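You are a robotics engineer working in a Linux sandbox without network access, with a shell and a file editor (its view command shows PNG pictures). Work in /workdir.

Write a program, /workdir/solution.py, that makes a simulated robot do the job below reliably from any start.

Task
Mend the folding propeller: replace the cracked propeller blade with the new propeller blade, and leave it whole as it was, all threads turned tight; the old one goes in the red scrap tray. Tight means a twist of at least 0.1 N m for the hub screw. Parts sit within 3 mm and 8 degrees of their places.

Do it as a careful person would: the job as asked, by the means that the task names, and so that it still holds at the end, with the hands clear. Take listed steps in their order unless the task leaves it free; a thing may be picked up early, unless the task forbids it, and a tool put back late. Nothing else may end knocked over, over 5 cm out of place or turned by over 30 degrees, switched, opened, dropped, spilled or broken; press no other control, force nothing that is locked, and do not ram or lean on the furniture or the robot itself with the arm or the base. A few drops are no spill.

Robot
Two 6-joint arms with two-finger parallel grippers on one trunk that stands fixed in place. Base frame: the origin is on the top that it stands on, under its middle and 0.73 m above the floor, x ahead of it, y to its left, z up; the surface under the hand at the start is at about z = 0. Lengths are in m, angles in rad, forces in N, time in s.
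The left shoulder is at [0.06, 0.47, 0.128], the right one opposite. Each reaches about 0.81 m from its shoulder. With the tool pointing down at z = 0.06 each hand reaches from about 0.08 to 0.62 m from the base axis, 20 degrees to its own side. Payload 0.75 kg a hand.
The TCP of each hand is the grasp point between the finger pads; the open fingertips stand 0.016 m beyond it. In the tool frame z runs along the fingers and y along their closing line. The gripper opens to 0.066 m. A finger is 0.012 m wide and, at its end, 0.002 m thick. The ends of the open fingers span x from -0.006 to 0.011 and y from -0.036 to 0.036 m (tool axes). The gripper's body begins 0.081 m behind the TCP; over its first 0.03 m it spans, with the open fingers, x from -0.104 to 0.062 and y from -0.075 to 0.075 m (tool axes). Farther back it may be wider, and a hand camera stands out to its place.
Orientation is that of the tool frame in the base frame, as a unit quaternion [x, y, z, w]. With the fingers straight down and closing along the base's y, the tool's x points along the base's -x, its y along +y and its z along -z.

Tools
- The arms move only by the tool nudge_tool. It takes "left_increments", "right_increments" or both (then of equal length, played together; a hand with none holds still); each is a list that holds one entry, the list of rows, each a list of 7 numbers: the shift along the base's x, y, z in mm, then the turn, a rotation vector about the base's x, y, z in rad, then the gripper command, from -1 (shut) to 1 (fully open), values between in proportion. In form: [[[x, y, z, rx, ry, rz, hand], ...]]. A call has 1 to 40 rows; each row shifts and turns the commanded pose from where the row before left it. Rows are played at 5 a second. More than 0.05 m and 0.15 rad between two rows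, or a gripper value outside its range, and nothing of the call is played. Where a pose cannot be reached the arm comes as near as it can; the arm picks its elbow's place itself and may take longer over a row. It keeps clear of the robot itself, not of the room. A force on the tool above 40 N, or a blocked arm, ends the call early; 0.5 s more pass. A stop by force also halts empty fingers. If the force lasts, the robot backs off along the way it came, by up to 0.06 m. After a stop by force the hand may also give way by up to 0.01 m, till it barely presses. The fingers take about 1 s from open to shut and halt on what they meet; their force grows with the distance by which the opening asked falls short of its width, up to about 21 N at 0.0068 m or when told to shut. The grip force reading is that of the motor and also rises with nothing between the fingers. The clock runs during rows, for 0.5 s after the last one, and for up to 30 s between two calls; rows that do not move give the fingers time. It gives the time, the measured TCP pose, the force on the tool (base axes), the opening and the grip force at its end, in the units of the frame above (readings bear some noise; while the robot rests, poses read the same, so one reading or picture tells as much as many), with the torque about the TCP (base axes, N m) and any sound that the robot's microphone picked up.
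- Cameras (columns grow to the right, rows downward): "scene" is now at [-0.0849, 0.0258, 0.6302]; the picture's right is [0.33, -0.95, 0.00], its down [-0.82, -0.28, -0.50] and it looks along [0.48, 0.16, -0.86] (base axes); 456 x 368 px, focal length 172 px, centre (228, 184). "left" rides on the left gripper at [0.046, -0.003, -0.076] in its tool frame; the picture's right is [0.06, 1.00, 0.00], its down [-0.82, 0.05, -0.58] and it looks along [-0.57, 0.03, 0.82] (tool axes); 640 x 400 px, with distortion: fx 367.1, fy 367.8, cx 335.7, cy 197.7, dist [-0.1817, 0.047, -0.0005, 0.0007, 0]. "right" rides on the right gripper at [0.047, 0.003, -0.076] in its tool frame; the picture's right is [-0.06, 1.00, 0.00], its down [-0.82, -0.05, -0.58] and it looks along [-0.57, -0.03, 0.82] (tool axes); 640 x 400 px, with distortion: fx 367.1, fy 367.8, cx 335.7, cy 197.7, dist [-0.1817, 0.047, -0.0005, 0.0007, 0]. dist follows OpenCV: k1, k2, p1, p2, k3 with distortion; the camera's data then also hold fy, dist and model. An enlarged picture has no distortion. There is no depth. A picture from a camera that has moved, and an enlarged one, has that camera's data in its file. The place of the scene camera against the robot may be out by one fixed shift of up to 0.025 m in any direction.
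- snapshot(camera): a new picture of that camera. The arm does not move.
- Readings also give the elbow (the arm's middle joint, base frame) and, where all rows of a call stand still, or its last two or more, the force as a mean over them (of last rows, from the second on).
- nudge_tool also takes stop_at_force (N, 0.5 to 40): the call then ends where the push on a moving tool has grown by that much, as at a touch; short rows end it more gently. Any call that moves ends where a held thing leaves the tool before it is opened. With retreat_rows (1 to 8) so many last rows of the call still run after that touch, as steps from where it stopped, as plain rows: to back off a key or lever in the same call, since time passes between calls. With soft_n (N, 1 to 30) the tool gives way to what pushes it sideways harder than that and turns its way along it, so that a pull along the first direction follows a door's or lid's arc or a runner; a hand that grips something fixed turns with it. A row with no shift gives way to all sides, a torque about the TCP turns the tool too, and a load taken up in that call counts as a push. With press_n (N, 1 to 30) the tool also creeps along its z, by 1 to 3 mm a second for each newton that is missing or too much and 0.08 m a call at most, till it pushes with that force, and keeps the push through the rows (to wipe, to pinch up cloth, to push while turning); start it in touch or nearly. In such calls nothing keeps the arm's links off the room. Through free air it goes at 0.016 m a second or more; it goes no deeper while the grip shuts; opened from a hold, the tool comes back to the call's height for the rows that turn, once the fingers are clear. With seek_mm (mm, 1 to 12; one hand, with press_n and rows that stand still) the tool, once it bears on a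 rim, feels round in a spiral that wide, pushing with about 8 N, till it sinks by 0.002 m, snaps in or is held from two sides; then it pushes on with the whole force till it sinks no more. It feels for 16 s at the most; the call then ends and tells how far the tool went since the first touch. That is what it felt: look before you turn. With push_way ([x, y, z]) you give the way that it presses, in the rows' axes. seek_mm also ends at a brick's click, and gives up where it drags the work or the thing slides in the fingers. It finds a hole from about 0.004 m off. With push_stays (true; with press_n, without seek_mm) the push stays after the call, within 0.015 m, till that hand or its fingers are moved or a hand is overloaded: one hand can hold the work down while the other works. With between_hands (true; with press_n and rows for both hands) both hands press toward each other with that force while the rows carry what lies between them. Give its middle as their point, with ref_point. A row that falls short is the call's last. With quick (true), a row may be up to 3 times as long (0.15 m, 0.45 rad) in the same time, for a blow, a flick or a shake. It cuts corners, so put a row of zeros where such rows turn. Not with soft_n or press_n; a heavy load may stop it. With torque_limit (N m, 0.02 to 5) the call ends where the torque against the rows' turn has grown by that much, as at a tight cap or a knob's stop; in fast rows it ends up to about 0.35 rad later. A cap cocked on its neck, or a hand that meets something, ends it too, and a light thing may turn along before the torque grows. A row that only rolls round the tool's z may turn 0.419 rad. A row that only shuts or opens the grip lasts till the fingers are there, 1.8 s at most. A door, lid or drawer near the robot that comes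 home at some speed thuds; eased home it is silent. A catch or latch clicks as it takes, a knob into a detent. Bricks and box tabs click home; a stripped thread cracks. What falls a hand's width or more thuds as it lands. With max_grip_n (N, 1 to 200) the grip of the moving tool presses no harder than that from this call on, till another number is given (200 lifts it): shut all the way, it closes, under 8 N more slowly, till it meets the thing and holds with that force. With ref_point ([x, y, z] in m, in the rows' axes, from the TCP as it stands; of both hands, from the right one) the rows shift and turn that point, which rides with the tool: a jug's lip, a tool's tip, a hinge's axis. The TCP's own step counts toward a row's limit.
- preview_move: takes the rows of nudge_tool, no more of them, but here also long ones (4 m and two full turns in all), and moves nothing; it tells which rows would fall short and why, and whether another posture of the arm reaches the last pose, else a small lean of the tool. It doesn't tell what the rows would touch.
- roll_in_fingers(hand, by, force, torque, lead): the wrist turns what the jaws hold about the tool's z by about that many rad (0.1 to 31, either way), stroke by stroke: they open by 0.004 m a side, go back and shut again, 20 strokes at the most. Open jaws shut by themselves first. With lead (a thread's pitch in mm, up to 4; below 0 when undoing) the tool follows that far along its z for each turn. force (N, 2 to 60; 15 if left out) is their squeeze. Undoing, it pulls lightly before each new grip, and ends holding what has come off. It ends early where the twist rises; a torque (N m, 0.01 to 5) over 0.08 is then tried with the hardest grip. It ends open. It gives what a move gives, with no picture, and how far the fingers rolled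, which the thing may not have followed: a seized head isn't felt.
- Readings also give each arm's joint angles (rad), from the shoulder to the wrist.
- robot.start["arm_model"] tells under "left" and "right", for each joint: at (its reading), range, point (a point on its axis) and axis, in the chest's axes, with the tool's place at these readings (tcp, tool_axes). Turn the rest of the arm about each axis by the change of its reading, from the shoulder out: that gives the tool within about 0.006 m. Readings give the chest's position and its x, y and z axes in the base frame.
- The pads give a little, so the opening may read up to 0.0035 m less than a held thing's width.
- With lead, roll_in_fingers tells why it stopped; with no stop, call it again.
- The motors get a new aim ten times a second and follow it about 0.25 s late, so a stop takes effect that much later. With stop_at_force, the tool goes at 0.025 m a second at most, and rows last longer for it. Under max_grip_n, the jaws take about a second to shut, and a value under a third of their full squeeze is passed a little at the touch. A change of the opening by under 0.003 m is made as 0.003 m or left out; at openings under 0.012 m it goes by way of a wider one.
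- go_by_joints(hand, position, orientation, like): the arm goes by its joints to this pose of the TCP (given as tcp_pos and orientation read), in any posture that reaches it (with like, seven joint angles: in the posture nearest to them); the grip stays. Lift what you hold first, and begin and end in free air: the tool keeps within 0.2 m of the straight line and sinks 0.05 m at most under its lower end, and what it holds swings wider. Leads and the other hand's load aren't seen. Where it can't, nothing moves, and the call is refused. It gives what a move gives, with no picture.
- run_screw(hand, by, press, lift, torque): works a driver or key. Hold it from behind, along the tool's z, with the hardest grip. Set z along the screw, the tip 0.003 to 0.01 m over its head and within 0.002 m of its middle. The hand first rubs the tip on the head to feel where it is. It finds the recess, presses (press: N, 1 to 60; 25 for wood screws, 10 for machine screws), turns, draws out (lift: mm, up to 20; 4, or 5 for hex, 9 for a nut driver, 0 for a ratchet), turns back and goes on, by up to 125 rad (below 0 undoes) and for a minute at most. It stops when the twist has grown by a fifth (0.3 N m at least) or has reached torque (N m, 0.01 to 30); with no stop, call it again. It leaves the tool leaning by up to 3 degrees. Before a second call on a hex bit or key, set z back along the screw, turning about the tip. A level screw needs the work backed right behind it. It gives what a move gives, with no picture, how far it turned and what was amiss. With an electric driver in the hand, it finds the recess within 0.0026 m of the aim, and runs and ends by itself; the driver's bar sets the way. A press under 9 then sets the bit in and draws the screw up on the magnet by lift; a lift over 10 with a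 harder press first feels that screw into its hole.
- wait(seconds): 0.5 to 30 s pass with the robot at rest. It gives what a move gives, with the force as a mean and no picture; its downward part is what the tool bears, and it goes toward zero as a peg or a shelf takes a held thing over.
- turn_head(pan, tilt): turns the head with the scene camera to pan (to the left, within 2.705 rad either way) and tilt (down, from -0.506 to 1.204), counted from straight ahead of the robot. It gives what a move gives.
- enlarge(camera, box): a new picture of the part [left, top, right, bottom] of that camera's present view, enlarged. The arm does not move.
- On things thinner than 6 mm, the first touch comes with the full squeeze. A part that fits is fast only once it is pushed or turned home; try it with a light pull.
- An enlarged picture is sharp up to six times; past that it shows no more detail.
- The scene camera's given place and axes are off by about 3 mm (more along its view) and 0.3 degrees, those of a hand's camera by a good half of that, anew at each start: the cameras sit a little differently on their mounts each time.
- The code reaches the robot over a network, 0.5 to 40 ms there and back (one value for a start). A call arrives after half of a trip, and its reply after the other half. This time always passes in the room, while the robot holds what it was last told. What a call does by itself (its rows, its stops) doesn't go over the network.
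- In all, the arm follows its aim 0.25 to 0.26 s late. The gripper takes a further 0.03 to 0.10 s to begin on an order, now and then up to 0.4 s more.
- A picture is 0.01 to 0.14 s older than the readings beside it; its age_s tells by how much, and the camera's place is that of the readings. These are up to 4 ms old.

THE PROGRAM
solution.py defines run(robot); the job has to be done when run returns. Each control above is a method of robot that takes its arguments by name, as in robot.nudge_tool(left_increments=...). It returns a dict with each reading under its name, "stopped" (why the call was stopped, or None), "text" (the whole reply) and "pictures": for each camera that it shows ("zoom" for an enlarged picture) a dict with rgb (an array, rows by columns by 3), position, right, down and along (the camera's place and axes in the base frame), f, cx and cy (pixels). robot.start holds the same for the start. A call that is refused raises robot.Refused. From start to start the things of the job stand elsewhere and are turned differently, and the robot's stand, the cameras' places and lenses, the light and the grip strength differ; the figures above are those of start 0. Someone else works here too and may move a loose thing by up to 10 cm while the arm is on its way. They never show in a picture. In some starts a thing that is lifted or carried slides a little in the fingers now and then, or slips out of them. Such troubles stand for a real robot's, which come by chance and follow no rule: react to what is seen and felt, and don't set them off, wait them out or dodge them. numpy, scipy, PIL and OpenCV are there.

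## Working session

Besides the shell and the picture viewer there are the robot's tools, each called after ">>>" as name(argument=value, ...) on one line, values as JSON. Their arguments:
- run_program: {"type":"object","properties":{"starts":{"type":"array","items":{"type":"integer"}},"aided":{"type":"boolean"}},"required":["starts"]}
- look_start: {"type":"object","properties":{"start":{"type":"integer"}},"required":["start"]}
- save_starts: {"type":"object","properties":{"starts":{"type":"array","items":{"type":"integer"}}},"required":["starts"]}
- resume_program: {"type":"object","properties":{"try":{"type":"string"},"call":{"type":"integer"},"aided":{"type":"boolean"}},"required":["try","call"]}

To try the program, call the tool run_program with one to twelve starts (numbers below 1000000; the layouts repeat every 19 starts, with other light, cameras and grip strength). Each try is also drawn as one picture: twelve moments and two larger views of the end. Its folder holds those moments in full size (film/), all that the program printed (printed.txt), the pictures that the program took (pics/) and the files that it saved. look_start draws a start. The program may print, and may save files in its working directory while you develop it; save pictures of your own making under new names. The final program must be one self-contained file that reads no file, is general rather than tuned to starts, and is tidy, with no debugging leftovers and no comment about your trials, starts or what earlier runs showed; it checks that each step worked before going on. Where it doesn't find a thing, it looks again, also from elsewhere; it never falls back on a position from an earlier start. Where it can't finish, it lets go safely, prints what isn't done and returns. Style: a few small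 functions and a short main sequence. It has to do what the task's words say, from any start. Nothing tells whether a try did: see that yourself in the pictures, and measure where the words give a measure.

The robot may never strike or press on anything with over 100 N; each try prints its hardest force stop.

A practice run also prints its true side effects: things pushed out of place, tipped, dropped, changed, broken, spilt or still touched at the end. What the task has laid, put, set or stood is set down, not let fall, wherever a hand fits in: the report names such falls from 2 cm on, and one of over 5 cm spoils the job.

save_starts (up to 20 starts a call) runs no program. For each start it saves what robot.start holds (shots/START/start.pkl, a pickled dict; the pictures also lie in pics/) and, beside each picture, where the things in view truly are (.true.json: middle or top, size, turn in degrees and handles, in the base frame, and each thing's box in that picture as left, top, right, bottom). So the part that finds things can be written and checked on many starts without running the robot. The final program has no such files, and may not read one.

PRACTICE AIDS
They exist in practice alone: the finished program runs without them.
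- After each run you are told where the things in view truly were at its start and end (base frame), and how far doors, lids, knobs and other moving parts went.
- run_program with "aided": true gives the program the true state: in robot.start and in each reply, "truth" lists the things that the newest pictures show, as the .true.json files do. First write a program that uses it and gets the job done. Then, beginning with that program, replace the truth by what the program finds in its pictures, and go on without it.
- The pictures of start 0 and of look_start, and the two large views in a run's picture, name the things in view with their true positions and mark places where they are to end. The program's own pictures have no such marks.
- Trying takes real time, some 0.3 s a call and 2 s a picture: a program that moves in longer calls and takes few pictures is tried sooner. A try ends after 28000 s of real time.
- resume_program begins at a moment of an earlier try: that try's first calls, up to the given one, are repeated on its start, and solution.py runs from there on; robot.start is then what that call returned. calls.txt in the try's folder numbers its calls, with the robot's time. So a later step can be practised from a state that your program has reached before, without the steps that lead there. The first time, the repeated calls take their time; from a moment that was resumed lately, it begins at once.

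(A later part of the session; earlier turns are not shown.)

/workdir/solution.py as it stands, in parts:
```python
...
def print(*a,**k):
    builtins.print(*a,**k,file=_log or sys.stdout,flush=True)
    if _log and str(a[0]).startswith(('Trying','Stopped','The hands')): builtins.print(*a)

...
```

```bash
cd /workdir; W=170 ./lg 110 137 '.' | grep -v -E '^  s |^  fit|agree' | sed -n 1,200p | cut -c1-170 | grep -n -E 'Trying|stage|==|locate|leaning|carry|hand over|rolls|edge|!!|in tray|seated' | head -60
```

```text
1:===== survey 3.1
2:locate propeller jig 0.98 [ 344. -162. 0. 0. 0. 1.1]
3:locate scrap tray 0.99 [460. 56. 0. -0. -0. -95.2]
4:locate new blade 0.97 [ 96. -40. 0. 0. 0. -44.8]
6:===== remove_cap 39.6
7:carry spinner cap right [-0. -0. 33. 0. 0. 15.] to [ 400. -450. 0. 0. 0. -0.4]
10: !! right t56.8 pop
14:===== remove_plate 72.1
91:locate block 0.99 [ 458.1 -315.4 0. -0. -0. -127.9]
93:carry hub plate right [ 1.5 0. 22. 0. 0. 0. ] to [ 431.9 -334. 7. 0. -0. 100. ]
100:===== scrap 531.9
101:locate scrap tray 0.99 [465.7 60.7 0. -0. -0. -95.2]
102:in tray 0.33 [539.7 -39.3 0. 0. 0. 88.7]
103:hand over cracked blade right 0 to [236. 0. 0. 0. 0. 45.] left 0
109:carry cracked blade left [-0. 0. 19. 0. 0. 0.] to [472.5 140.7 4. -0. -0. -90.6]
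111:Trying again: the cracked blade is not where it was
112:in tray 0.33 [541.1 -39.1 0. 0. 0. 88.7]
113:locate cracked blade 0.91 [292.9 27.6 0. 0. 0. 37.7]
114:locate scrap tray 0.99 [467. 61. 0. -0. -0. -95.2]
115:in tray 0.33 [540.9 -39. 0. 0. 0. 88.7]
116:carry cracked blade left [ -4. 0. 20. -22.4 0. 178.6] to [473.8 139. 4. -0. -0. -90.7]
122:in tray 0.99 [470.3 126.9 0. -0. -0. -93.8]
123:===== fit_blade 647.3
124:hand over new blade right 20 to [212. -32. 0. 0. 0. 45.] right 0
127: !! right t664.7 stopped in row 9 (right hand): the held thing left the tool; the commanded pose is now the measured one 
129:Trying again: the new blade has left the fingers
135:locate new blade 0.97 [103.2 -31.2 0. 0. 0. -44.8]
139:rolls [-2.5 -1.8 -0.7] []
140:hand over new blade left 20 to [236. 0. 0. 0. 0. 45.] right 0
151:seated [-0.6 -0. -1.3 -0.4 0.1 -0.2] [-3.4, -3.4, -3.5] []
153:===== fit_plate 812.5
159:seated [ 1.1 0.8 -1.4 0.1 0. 0. ] [-3.6, -5.5, -2.4] []
161:===== tighten_screws 864.2
200: !! right t1099.3 stopped in row 4 (right hand): the held thing left the tool; the commanded pose is now the measured one 
```

View /workdir/runs/110_start137/film.png

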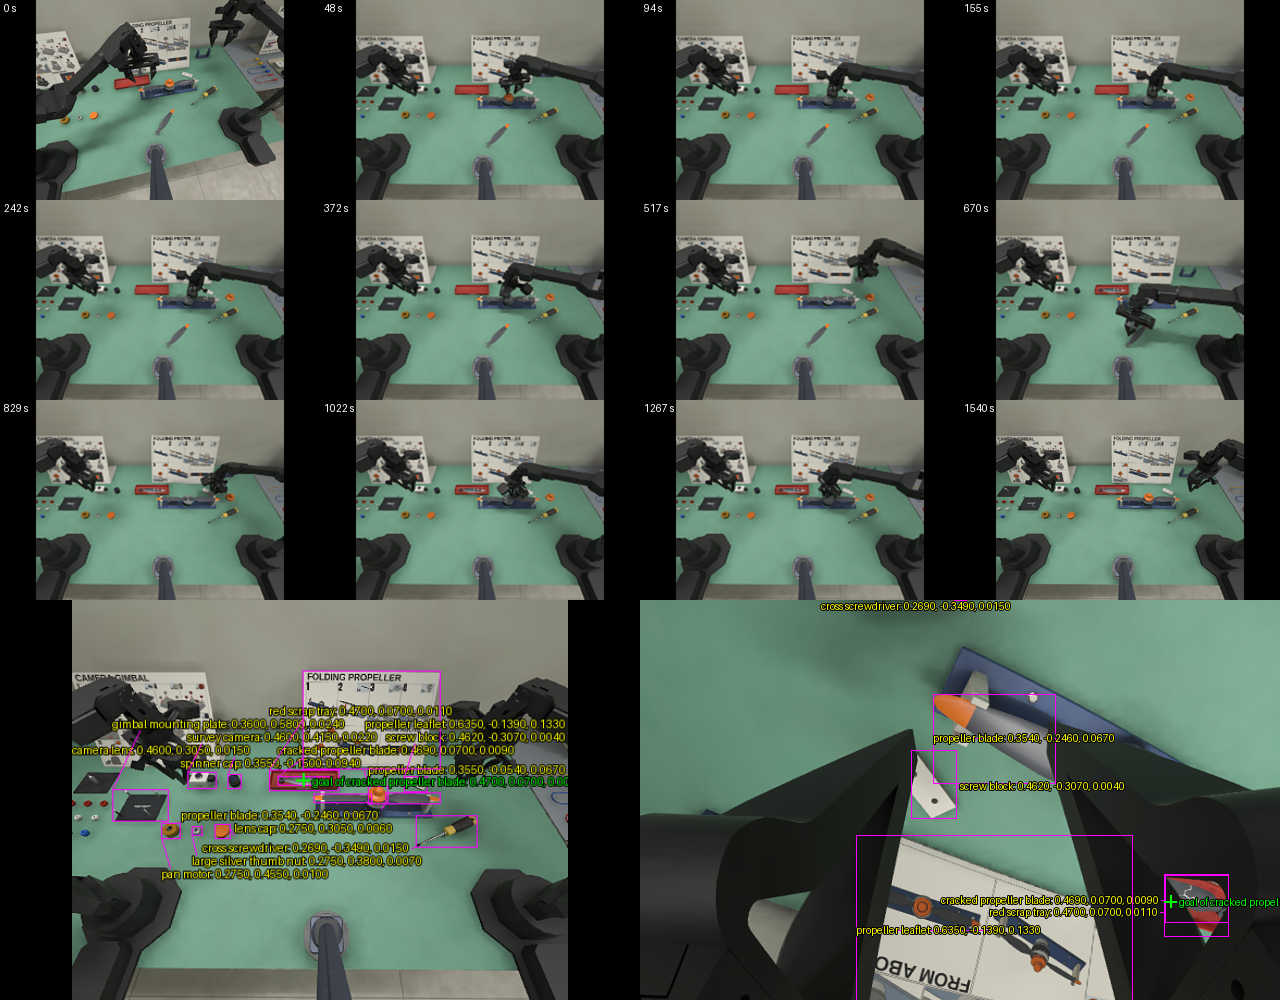

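```bash
cd /workdir && cat fin && ./fin && wc -l solution.py && grep -n '#D' solution.py | head; python - <<'E'
import ast,builtins
src=open('/workdir/solution.py').read()
t=ast.parse(src)
defs=set();uses=set()
for n in ast.walk(t):
    if isinstance(n,(ast.FunctionDef,ast.ClassDef)): defs.add(n.name)
    if isinstance(n,ast.Name):
        (defs if isinstance(n.ctx,ast.Store) else uses).add(n.id)
    if isinstance(n,ast.arg): defs.add(n.arg)
    if isinstance(n,ast.ExceptHandler) and n.name: defs.add(n.name)
    if isinstance(n,(ast.Import,ast.ImportFrom)):
        for a in n.names: defs.add((a.asname or a.name).split('.')[0])
print('undefined',uses-defs-set(dir(builtins)))
attrs={n.attr for n in ast.walk(t) if isinstance(n,ast.Attribute)}
print('unused',defs-uses-attrs)
E
grep -n 'print(\|open(\|truth\|imwrite\|pickle\|os\.' solution.py
```

```text
#!/bin/bash
cd /workdir; cat core.py models.py job.py | grep -v '  #D$' > solution.py
1587 solution.py
undefined set()
unused {'run', '_', '__init__'}
1553:            print(f'Trying again: {mishap}')
1565:        print(f'The hands could not be cleared: {failure}')
1586:        print(f'Stopped, as {failure}. Not done: ' + '; '.join(name for name, _, _ in todo))
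```

```bash
cd /workdir && sed -n 1,520p solution.py
```

```text
"""Mend the folding propeller.  Lengths are in mm, angles in rad, poses are 4 x 4 matrices."""
from copy import copy
from functools import cached_property, lru_cache
from itertools import islice, product
from types import SimpleNamespace

import cv2
import numpy as np
from numpy.linalg import inv, norm, solve
from scipy.linalg import block_diag
from scipy.ndimage import map_coordinates, maximum_filter1d
from scipy.spatial.transform import Rotation


class Failure(Exception):
    """A step did not work and cannot be retried."""


class Mishap(Failure):
    """A step did not work, but may when tried again."""


# ---------------------------------------------------------------- geometry

def pose(place=(0, 0, 0), turn=(0, 0, 0)):
    T = np.eye(4)
    T[:3, :3] = Rotation.from_rotvec(turn).as_matrix()
    T[:3, 3] = place
    return T


def frame(place, axes):
    return pose(place, Rotation.from_matrix(np.transpose(axes)).as_rotvec())


def flat(x, y, z=0, yaw=0):
    return pose((x, y, z), (0, 0, yaw))


def down(x, y, z, yaw=0, pitch=0):
    """A tool pose with the fingers down; the camera looks along the yaw."""
    return flat(x, y, z, yaw) @ pose(turn=(0, np.pi + pitch, 0))


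def above(T, height):
    return flat(0, 0, height) @ T


def apply(T, points):
    return np.asarray(points, float) @ T[:3, :3].T + T[:3, 3]


def minus(A, B):
    """The shift and the turn, in base axes, that take B to A."""
    return np.r_[A[:3, 3] - B[:3, 3], Rotation.from_matrix(A[:3, :3] @ B[:3, :3].T).as_rotvec()]


def plus(T, step):
    moved = pose(turn=step[3:]) @ T
    moved[:3, 3] = T[:3, 3] + step[:3]
    return moved


def yaw_of(T):
    return np.arctan2(T[1, 0], T[0, 0])


def wrap(angle):
    return (angle + np.pi) % (2 * np.pi) - np.pi


def adjoint(T):
    """Turns small motions in T's own axes into twists about the base origin."""
    R = T[:3, :3]
    return np.block([[R, np.cross(T[:3, 3], R.T).T], [np.zeros((3, 3)), R]])


def lathe(profile, x=0, y=0, n=48):
    angle = np.arange(n) * 2 * np.pi / n
    return np.vstack([np.c_[x + r * np.cos(angle), y + r * np.sin(angle), np.full(n, z)] for r, z in profile])


def grid(xs, ys, zs):
    return np.array([(x, y, z) for x in xs for y in ys for z in zs], float)


# ---------------------------------------------------------------- what is known of poses

class Belief:
    """One Kalman filter over the errors of the arms, the cameras and the things."""

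    def __init__(self):
        self.cov = np.zeros((0, 0))
        self.members = []

    def enrol(self, member, sigma):
        member.slot = np.arange(len(sigma)) + len(self.cov)
        self.cov = block_diag(self.cov, np.diag(np.square(sigma)))
        self.members.append(member)

    def fade(self, slot, keep, sigma):
        self.cov[slot] *= keep
        self.cov[:, slot] *= keep
        self.cov[slot, slot] += np.square(sigma)

    def correct(self, step):
        for member in self.members:
            member.correct(step[member.slot])


class Body:
    """A rigid thing whose uncertain pose rides on a parent: the table, an arm or another body."""

    def __init__(self, belief, name='', outlines=(), marks=(), seat=None, grips=(), rests=(pose(),), hints=()):
        self.belief, self.name, self.outlines, self.marks, self.hints = belief, name, outlines, marks, hints
        self.seat, self.grips, self.rests = seat, grips, rests
        self.grip, self.parent, self.local, self.found, self.fallen = None, None, pose(), False, False
        belief.enrol(self, np.zeros(6))

    def put(self, local, sigma, parent=None):
        self.parent, self.local, self.found = parent, local, True
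        self.belief.fade(self.slot, 0, sigma)

    def correct(self, step):
        self.local = self.local @ pose(step[:3], step[3:])

    @property
    def pose(self):
        return self.parent.pose @ self.local if self.parent else self.local

    def twists(self):
        G = self.parent.twists() if self.parent else np.zeros((6, len(self.belief.cov)))
        G[:, self.slot] = adjoint(self.pose)
        return G


def lying(shift, turn):
    """The uncertainty of a thing that rests on a level surface."""
    return shift, shift, .3, .002, .002, turn


# ---------------------------------------------------------------- pictures

MAT_COLOUR = np.array([.285, .385, .33])
EDGE_CHANNELS = dict(light=(1, 1, 1), dark=(-1, -1, -1), any=(1, 1, 1), orange=(.7, 0, -4),
                     red=(2, -2, 0), blue=(0, -4, 4), not_blue=(0, 4, -4), solid=(5, -6, 1), slate=(8, -4, -4))


def white_balance(rgb):
    """Channel gains that give the green mat its usual colour."""
    pixels = rgb.reshape(-1, 3) + 1.
    mat = np.median(pixels[(pixels[:, 1] > 1.12 * pixels[:, 0]) & (pixels[:, 1] > pixels[:, 2])], axis=0)
    return MAT_COLOUR * mat.sum() / mat


class View:
    """A picture and the camera body that took it."""

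    def __init__(self, picture, eye, gains):
        self.eye, self.dist = eye, picture.get('dist')
        self.focal = np.array([picture['f'], picture.get('fy', picture['f'])])
        self.centre = np.array([picture['cx'], picture['cy']]) - .5
        self.image = cv2.GaussianBlur((picture['rgb'] * gains).astype(np.float32), (0, 0), .7)
        self.size = np.array(self.image.shape[1::-1])
        self.clear = np.zeros(self.image.shape[:2], np.uint8)
        self.clear[2:-2, 2:-2] = 1

    def without(self, hulls):
        """The same view with the parts behind these hulls left out."""
        view = copy(self)
        view.clear = self.clear.copy()
        for hull in hulls:
            cv2.fillPoly(view.clear, [self.pixels(self.rim(hull)[0], 1.3).astype(np.int32)], 0)
        return view

    def frozen(self):
        """The same view, which stays valid after the camera has moved."""
        view = copy(self)
        view.eye = SimpleNamespace(pose=self.eye.pose)
        return view

    def pixels(self, P, limit=2.):
        """Pixels of points that are given in the camera's axes."""
        x = P[..., :2] / np.maximum(P[..., 2:], 1)
        if self.dist is not None:
            k1, k2, p1, p2, _ = self.dist
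            a, b = x[..., :1], x[..., 1:]
            r2 = np.minimum(a * a + b * b, limit ** 2)
            skew = np.concatenate([2 * p1 * a * b + p2 * (r2 + 2 * a * a), p1 * (r2 + 2 * b * b) + 2 * p2 * a * b], -1)
            x = x * (1 + k1 * r2 + k2 * r2 * r2) + skew
        return x * self.focal + self.centre

    def project(self, points):
        return self.pixels(apply(inv(self.eye.pose), points))

    def shows(self, u):
        return map_coordinates(self.clear, [u[..., 1], u[..., 0]], order=0) > 0

    def rim(self, hull, step=5):
        """Points along the silhouette of a convex hull, and its tangents, in the camera's axes."""
        P = apply(inv(self.eye.pose), hull)
        P[:, 2] = np.maximum(P[:, 2], 5)
        u = (P[:, :2] / P[:, 2:] * self.focal).astype(np.float32)
        ring = cv2.convexHull(u, returnPoints=False).ravel()
        length = norm(u[np.roll(ring, -1)] - u[ring], axis=1) + 1e-6
        ends = np.cumsum(length)
        count = int(np.clip(ends[-1] / step, 12, 400))
        along = (np.arange(count) + .5) * ends[-1] / count
        i = np.searchsorted(ends, along)
        A, B, w = P[ring[i]], P[np.roll(ring, -1)[i]], ((ends[i] - along) / length[i])[:, None]
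        w = w / A[:, 2:] / (w / A[:, 2:] + (1 - w) / B[:, 2:])
        return A * w + B * (1 - w), B - A

    def outline(self, hull):
        """The visible silhouette: its points in space, their pixels and their outward normals."""
        P, tangent = self.rim(hull)
        u = self.pixels(P)
        t = self.pixels(P + 1e-4 * tangent) - u
        t /= norm(t, axis=1, keepdims=True) + 1e-12
        seen = self.shows(u)
        return apply(self.eye.pose, P[seen]), u[seen], np.c_[t[:, 1], -t[:, 0]][seen]

    @cached_property
    def channels(self):
        level = cv2.blur(self.image.sum(2), (41, 41)) + 60
        return {name: self.image @ np.float32(mix) / level for name, mix in EDGE_CHANNELS.items()}

    @cached_property
    def colours(self):
        """How much each pixel looks like each colour, from 0 to 1."""
        level = self.image.sum(2)
        r, g, b = np.moveaxis(self.image, 2, 0) / (level + 15)
        mat = np.clip(np.minimum((g - r - .03) / .04, (g - b) / .025), .01, 1)
        slate = np.clip((.06 - np.hypot(g - r, b - g - .01)) / .025, 0, 1)
        grey = np.clip(np.minimum(.07 - np.abs(r - g), .09 - b + g) / .03, 0, 1)
        orange = np.minimum((r - g - .06) / .08, (g - b - .04) / .05)
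        blue = (b - g - .02) / .04
        beige = np.minimum((r - b - .005) / .03, (.16 - r + b) / .06)
        tone = level * cv2.blur(mat, (101, 101)) / cv2.blur(level * mat + .01, (101, 101))
        mid_tone = np.clip(np.minimum((tone - .42) / .1, (1.4 - tone) / .2), 0, 1)
        raw = dict(mat=mat, slate=slate, mid_tone=mid_tone, not_slate=1 - slate * (1 + mid_tone) / 2,
                   orange=orange, not_orange=1 - orange, red=np.minimum((r - g - .12) / .1, (.13 - g + b) / .05),
                   blue=blue, grey=grey, white=np.minimum((tone - 1.05) / .15, grey),
                   ground=np.maximum(np.maximum(mat, blue), .6 * grey),
                   rather_warm=np.maximum((r - b - .07) / .06, .6), rather_pale=np.maximum(beige, .6))
        return {name: np.float32(np.clip(value, 0, 1)) for name, value in raw.items()}

    def circles(self, centres, radii, n):
        """The log of the brightness at n points of level circles round each centre."""
        u = self.project(np.reshape(centres, (-1, 1, 3)) + lathe([(r, 0) for r in radii], n=n))
        level = map_coordinates(self.image.sum(2), [u[..., 1], u[..., 0]], order=1, mode='nearest')
        return np.log(level + 30).reshape(-1, len(radii), n)

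    def edges(self, channel, u, normal, reach):
        """The strongest fitting edge along each normal, and whether there is one."""
        s = np.arange(-reach - 1, reach + 1.01, .5)
        line = u[:, None] + s[:, None] * normal[:, None]
        profile = map_coordinates(self.channels[channel], [line[..., 1], line[..., 0]], order=1, mode='nearest')
        drop, s = (profile[:, :-4] - profile[:, 4:]) * self.shows(line[:, 2:-2]), s[2:-2]
        if channel == 'any':
            drop = np.abs(drop)
        k = np.clip((drop * (1 - .4 * (s / reach) ** 2)).argmax(1), 1, len(s) - 2)
        a, b, c = (drop[np.arange(len(u)), k + i] for i in (-1, 0, 1))
        offset = s[k] + .5 * np.clip(.5 * (a - c) / np.minimum(a - 2 * b + c, -1e-9), -1, 1)
        return offset, (b > .04) & (np.abs(s[k]) < reach - .6)

    def best_shift(self, outlines, radius):
        """The shift in pixels at which the outlines lie best on the picture's edges."""
        step = max(1, radius // 30)
        shifts = np.arange(-radius, radius + 1, step)
        score = np.zeros((len(shifts), len(shifts)))
        for channel in {channel for _, channel in outlines}:
            slope = np.array(np.gradient(cv2.GaussianBlur(self.channels[channel], (0, 0), .7 * step + .3)))
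            slope *= self.clear / (norm(slope, axis=0) + .02 / step)
            gy, gx = np.pad(slope, ((0, 0), (radius, radius), (radius, radius)))
            for hull in (hull for hull, name in outlines if name == channel):
                _, u, normal = self.outline(hull)
                for (x, y), (nx, ny) in zip(np.round(u).astype(int), normal):
                    window = np.s_[y:y + 2 * radius + 1:step, x:x + 2 * radius + 1:step]
                    drop = -gx[window] * nx - gy[window] * ny
                    score += (drop if channel == 'any' else np.maximum(drop, 0)) ** 4
        row, column = np.unravel_index(score.argmax(), score.shape)
        return np.array([shifts[column], shifts[row]])


def placed(body, outlines):
    return [(apply(body.pose, hull), channel) for hull, channel in outlines]


def pixel_slopes(view, points):
    """How the pixels of points move with a twist about the base origin: n x 2 x 6."""
    u = view.project(points)
    slope = np.stack([(view.project(points + 1e-3 * axis) - u) / 1e-3 for axis in np.eye(3)], -1)
    return np.concatenate([slope, np.cross(points[:, None], slope)], -1)


def fit(view, body, outlines=None, least=.4):
    """Corrects the belief so that the body's outlines match the picture; tells whether they do."""
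    belief, outlines = body.belief, outlines or body.outlines
    total, share = np.zeros(len(belief.cov)), 0
    middle = apply(body.pose, [np.vstack([hull for hull, _ in outlines]).mean(0)])
    slope = pixel_slopes(view, middle)[0] @ (body.twists() - view.eye.twists())
    radius = int(min(3 * np.sqrt(np.diag(slope @ belief.cov @ slope.T).max()) + 4, 110))
    shift = view.best_shift(placed(body, outlines), radius)
    pixel = max(.6, .25 * view.focal[0] / norm(middle - view.eye.pose[:3, 3]))
    for reach in [r for r in (20, 14, 9) if r < radius / 3] + [max(r, 2 + pixel) for r in (6, 4, 3, 2.5)]:
        found, count = [], 0
        for hull, channel in placed(body, outlines):
            points, u, normal = view.outline(hull)
            offset, good = view.edges(channel, u + shift, normal, reach)
            found.append(np.c_[points, normal, offset + normal @ shift][good])
            count += len(u)
        found = np.vstack(found)
        if len(found) < 8:
            share = 0
            break
        A = np.einsum('ni,nij->nj', found[:, 3:5], pixel_slopes(view, found[:, :3]))
        G = body.twists() - view.eye.twists()
        spread, wanted = G @ belief.cov @ G.T, found[:, 5] + A @ G @ total
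        miss, shift = found[:, 5] - found[:, 3:5] @ shift, np.zeros(2)
        for scale in np.geomspace(reach, max(reach / 6, .6, pixel / 2), 8):
            weight = (1 + (miss / scale) ** 2) ** -2 / pixel ** 2 * min(.5, 30 / len(found))
            info = A.T @ (A * weight[:, None])
            gain = belief.cov @ G.T @ inv(np.eye(6) + info @ spread)
            step = gain @ A.T @ (weight * wanted)
            miss = wanted - A @ G @ step
        belief.correct(step - total)
        total, share = step, np.sum(np.abs(miss) < .4 + pixel) / count
    if share >= least:
        belief.cov -= gain @ info @ G @ belief.cov
        belief.cov = (belief.cov + belief.cov.T) / 2
    else:
        belief.correct(-total)
    return share >= least


def chart(views, xs, ys, z):
    """A function that maps a colour on a level plane, as the mean of the views; what none shows counts as half."""
    plane = np.dstack([*np.meshgrid(xs, ys, indexing='ij'), np.full((len(xs), len(ys)), z)])
    pixels = [view.project(plane).astype(np.float32) for view in views]
    seen = [cv2.remap(view.clear, u, None, cv2.INTER_NEAREST) for view, u in zip(views, pixels)]

    @lru_cache(None)
    def colour_map(colour):
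        total = sum(cv2.remap(view.colours[colour], u, None, cv2.INTER_LINEAR) * shown for view, u, shown in zip(views, pixels, seen))
        return (total + .005) / (sum(seen) + np.float32(.01))
    return colour_map


def find(views, marks, centre, radius, yaws=np.arange(-np.pi, np.pi, .035), rests=(pose(),), cell=2):
    """Searches a square for a thing's colour marks, in each way that it may rest; gives the best pose and its score."""
    margin = int(max(norm(points, axis=1).max() for points, _ in marks) / cell) + 1
    side = 2 * int(radius / cell) + 1
    offsets = (np.arange(side + 2 * margin) - margin - side // 2) * cell
    xs, ys = centre[0] + offsets, centre[1] + offsets
    level = lru_cache(None)(lambda k: chart(views, xs, ys, k * cell))
    best, best_score = pose(), 0
    for rest, yaw in product(rests, yaws):
        T, score = flat(0, 0, 0, yaw) @ rest, 1
        for points, colour in marks:
            cells = np.round(apply(T, points) / cell).astype(int) + (margin, margin, 0)
            score = score * sum(level(k)(colour)[i:i + side, j:j + side] for i, j, k in cells) / len(cells)
        i, j = np.unravel_index(score.argmax(), score.shape)
        if score[i, j] > best_score:
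            best, best_score = flat(xs[i + margin], ys[j + margin]) @ T, score[i, j]
    return best, best_score


def camera_pose(picture):
    return frame(1000 * np.array(picture['position']), [picture[k] for k in ('right', 'down', 'along')])


def zoom_box(view, point, width):
    """The part of a full view that spans so many mm around a point."""
    half = width / 2 * view.focal[0] / norm(point - view.eye.pose[:3, 3]) * view.size / view.size[0]
    half = half * np.clip(half[0], view.size[0] / 12, view.size[0] / 2) / half[0]
    middle = np.clip(view.project(point), half, view.size - half)
    return [int(a) for a in np.r_[middle - half, middle + half]]


class Head:
    """The scene camera."""

    def __init__(self, robot, belief):
        self.robot, self.eye = robot, Body(belief)
        robot.turn_head(pan=0, tilt=.95)
        picture = self.robot.snapshot(camera='scene')['pictures']['scene']
        self.eye.put(camera_pose(picture), (14, 14, 14, .006, .006, .006))
        self.gains = white_balance(picture['rgb'])
        self.wide = View(picture, self.eye, self.gains)

    def look(self, point, width):
        picture = self.robot.enlarge(camera='scene', box=zoom_box(self.wide, point, width))['pictures']['zoom']
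        return View(picture, self.eye, self.gains)


# ---------------------------------------------------------------- arms

JOINTS = [0, 1, 3, 4, 5, 6]
SAG, FRICTION_BAND = np.array([[0, -10, -8, 0, 2, 0], [1.8, 12, 9, 2.6, 3, 2]]) / 1000
JITTER = np.array([.7, 1.5, 1.5, 1, 1, 1]) / 1000
OFFSET_SIGMA = np.array([.035, .025, .025, .04, .05, .04])
FLEX_SIGMA = np.array([2, 3, 3, 4, 5, 4]) / 1000
FULL_OPEN = 66
JOINT_MARGIN = np.array([.02, .1, .2, .1, .08, .05])
STRAIGHT_ELBOW, STRAIGHT_WRIST, WRIST = .45, .25, np.array([0, 0, -200, 1])


def finger(gap, side, length, margin=0):
    """The hull of one finger, in the tool's axes, from its tip back by so many mm."""
    return np.vstack([grid((-1.3 - .3 * back - margin, 9 + .185 * back + margin),
                           side * (gap / 2 + np.array([.07 * back - margin, 1.6 + .4 * back + margin])),
                           [16 - back]) for back in (0, length)])


class Arm:
    """One arm.  q is what the motors read and offset what lies between q and the links.

    A joint rests where its aim is q + sag, and moves once the aim is a friction band beyond that.
    """

    def __init__(self, robot, belief, side):
        self.robot, self.belief, self.side = robot, belief, side
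        model, chest = robot.start['arm_model'][side], np.array(robot.start['chest position'])
        self.zero, self.limits = np.array(model['at'])[JOINTS], np.array(model['range'])[JOINTS]
        self.pivots = 1000 * (np.array(model['point'])[JOINTS] + chest)
        self.axes = np.array([axis / norm(axis) for axis in np.array(model['axis'])[JOINTS]])
        self.tool = frame(1000 * (model['tcp'] + chest), model['tool_axes'])
        self.error, self.sag, self.band, self.opening, self.heard = np.zeros(12), SAG, FRICTION_BAND, FULL_OPEN, ''
        belief.enrol(self, np.r_[OFFSET_SIGMA, FLEX_SIGMA])
        self.take(robot.start)
        self.aim, self.q_seen, self.lost = self.q + self.sag, self.q, True
        picture = robot.start['pictures'][side]
        self.eye, self.gains = Body(belief), white_balance(picture['rgb'])
        self.eye.put(inv(self.pose) @ camera_pose(picture), np.zeros(6), self)
        self.wide = View(picture, self.eye, self.gains)
        self.limits[2, 0], self.limits[4, 0] = STRAIGHT_ELBOW, STRAIGHT_WRIST
        self.limit_swing()

    def limit_swing(self):
        """Finds how far the shoulder may swing toward the trunk."""
        free, blocked = self.q[0], 2.
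        for _ in range(8):
            swing = (free + blocked) / 2
            rows = self.rows([np.r_[angle, self.q[1:]] for angle in np.linspace(self.q[0], swing, 6)], [FULL_OPEN] * 6)
            if 'every row is in reach' in self.robot.preview_move(**{self.side + '_increments': [rows]}):
                free = swing
            else:
                blocked = swing
        self.limits[0, 1] = free

    def forward(self, q):
        """The tool pose at these joint angles, and each joint's twist."""
        T, twists = np.eye(4), []
        for pivot, axis, angle in zip(self.pivots, self.axes, q - self.zero):
            way = T[:3, :3] @ axis
            twists.append(np.r_[np.cross(apply(T, pivot), way), way])
            T = T @ pose(pivot, axis * angle) @ pose(-pivot)
        return T @ self.tool, np.transpose(twists)

    def jacobian(self, q, point=(0, 0, 0)):
        T, J = self.forward(q)
        T = T @ pose(point)
        return T, np.vstack([J[:3] + np.cross(J[3:].T, T[:3, 3]).T, J[3:]])

    def inverse(self, T, q):
        scale = np.repeat([.001, 1], 3)
        for _ in range(40):
            now, J = self.jacobian(q)
            miss, J = minus(T, now) * scale, J * scale[:, None]
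            if norm(miss) < 1e-6:
                break
            step = solve(J.T @ J + 1e-5 * np.eye(6), J.T @ miss)
            q = q + step / max(1, np.abs(step).max() / .3)
        return q

    def correct(self, step):
        self.error = self.error + step

    @property
    def offset(self):
        return self.error[:6] + self.error[6:]

    @property
    def pose(self):
        return self.forward(self.q + self.offset)[0]

    def twists(self):
        G = np.zeros((6, len(self.belief.cov)))
        G[:, self.slot] = np.tile(self.forward(self.q + self.offset)[1], 2)
        return G

    def take(self, reply):
        self.reply, self.q = reply, np.array(reply[self.side + '_joint angles'])[JOINTS]
        self.gap, self.heard = 1000 * reply[self.side + '_finger_gap'], self.heard + str(reply.get('heard') or '')
        return reply

    def look(self, point=None, width=None, past_fingers=True):
        """A picture of the hand's camera, enlarged round a point if one is given."""
        self.take(self.robot.wait(seconds=.5))
        if point is None:
            picture = self.robot.snapshot(camera=self.side)['pictures'][self.side]
        else:
            picture = self.robot.enlarge(camera=self.side, box=zoom_box(self.wide, point, width))['pictures']['zoom']
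        keep = np.exp(-norm((self.q - self.q_seen) * [1, 1, 1, 1, 1, .3]) / .5 - .02)
        self.belief.fade(self.slot[6:], keep, FLEX_SIGMA * np.sqrt(1 - keep ** 2))
        self.error[6:] *= keep
        self.q_seen = self.q
        fingers = [apply(self.pose, finger(self.gap, side, 72, .7)) for side in (-1, 1) if past_fingers]
        return View(picture, self.eye, self.gains).without(fingers)

    def rows(self, aims, openings):
        poses = [self.forward(aim)[0] for aim in [self.aim, *aims]]
        return [[*map(float, minus(B, A)), float(np.clip(2 * opening / FULL_OPEN - 1, -1, 1))]
                for A, B, opening in zip(poses, poses[1:], openings)]

    def send(self, aims, openings=None, **options):
        """Plays a list of joint aims; gives the reason of an early stop, if any."""
        openings = openings or [self.opening] * len(aims)
        for i in range(0, len(aims), 40):
```

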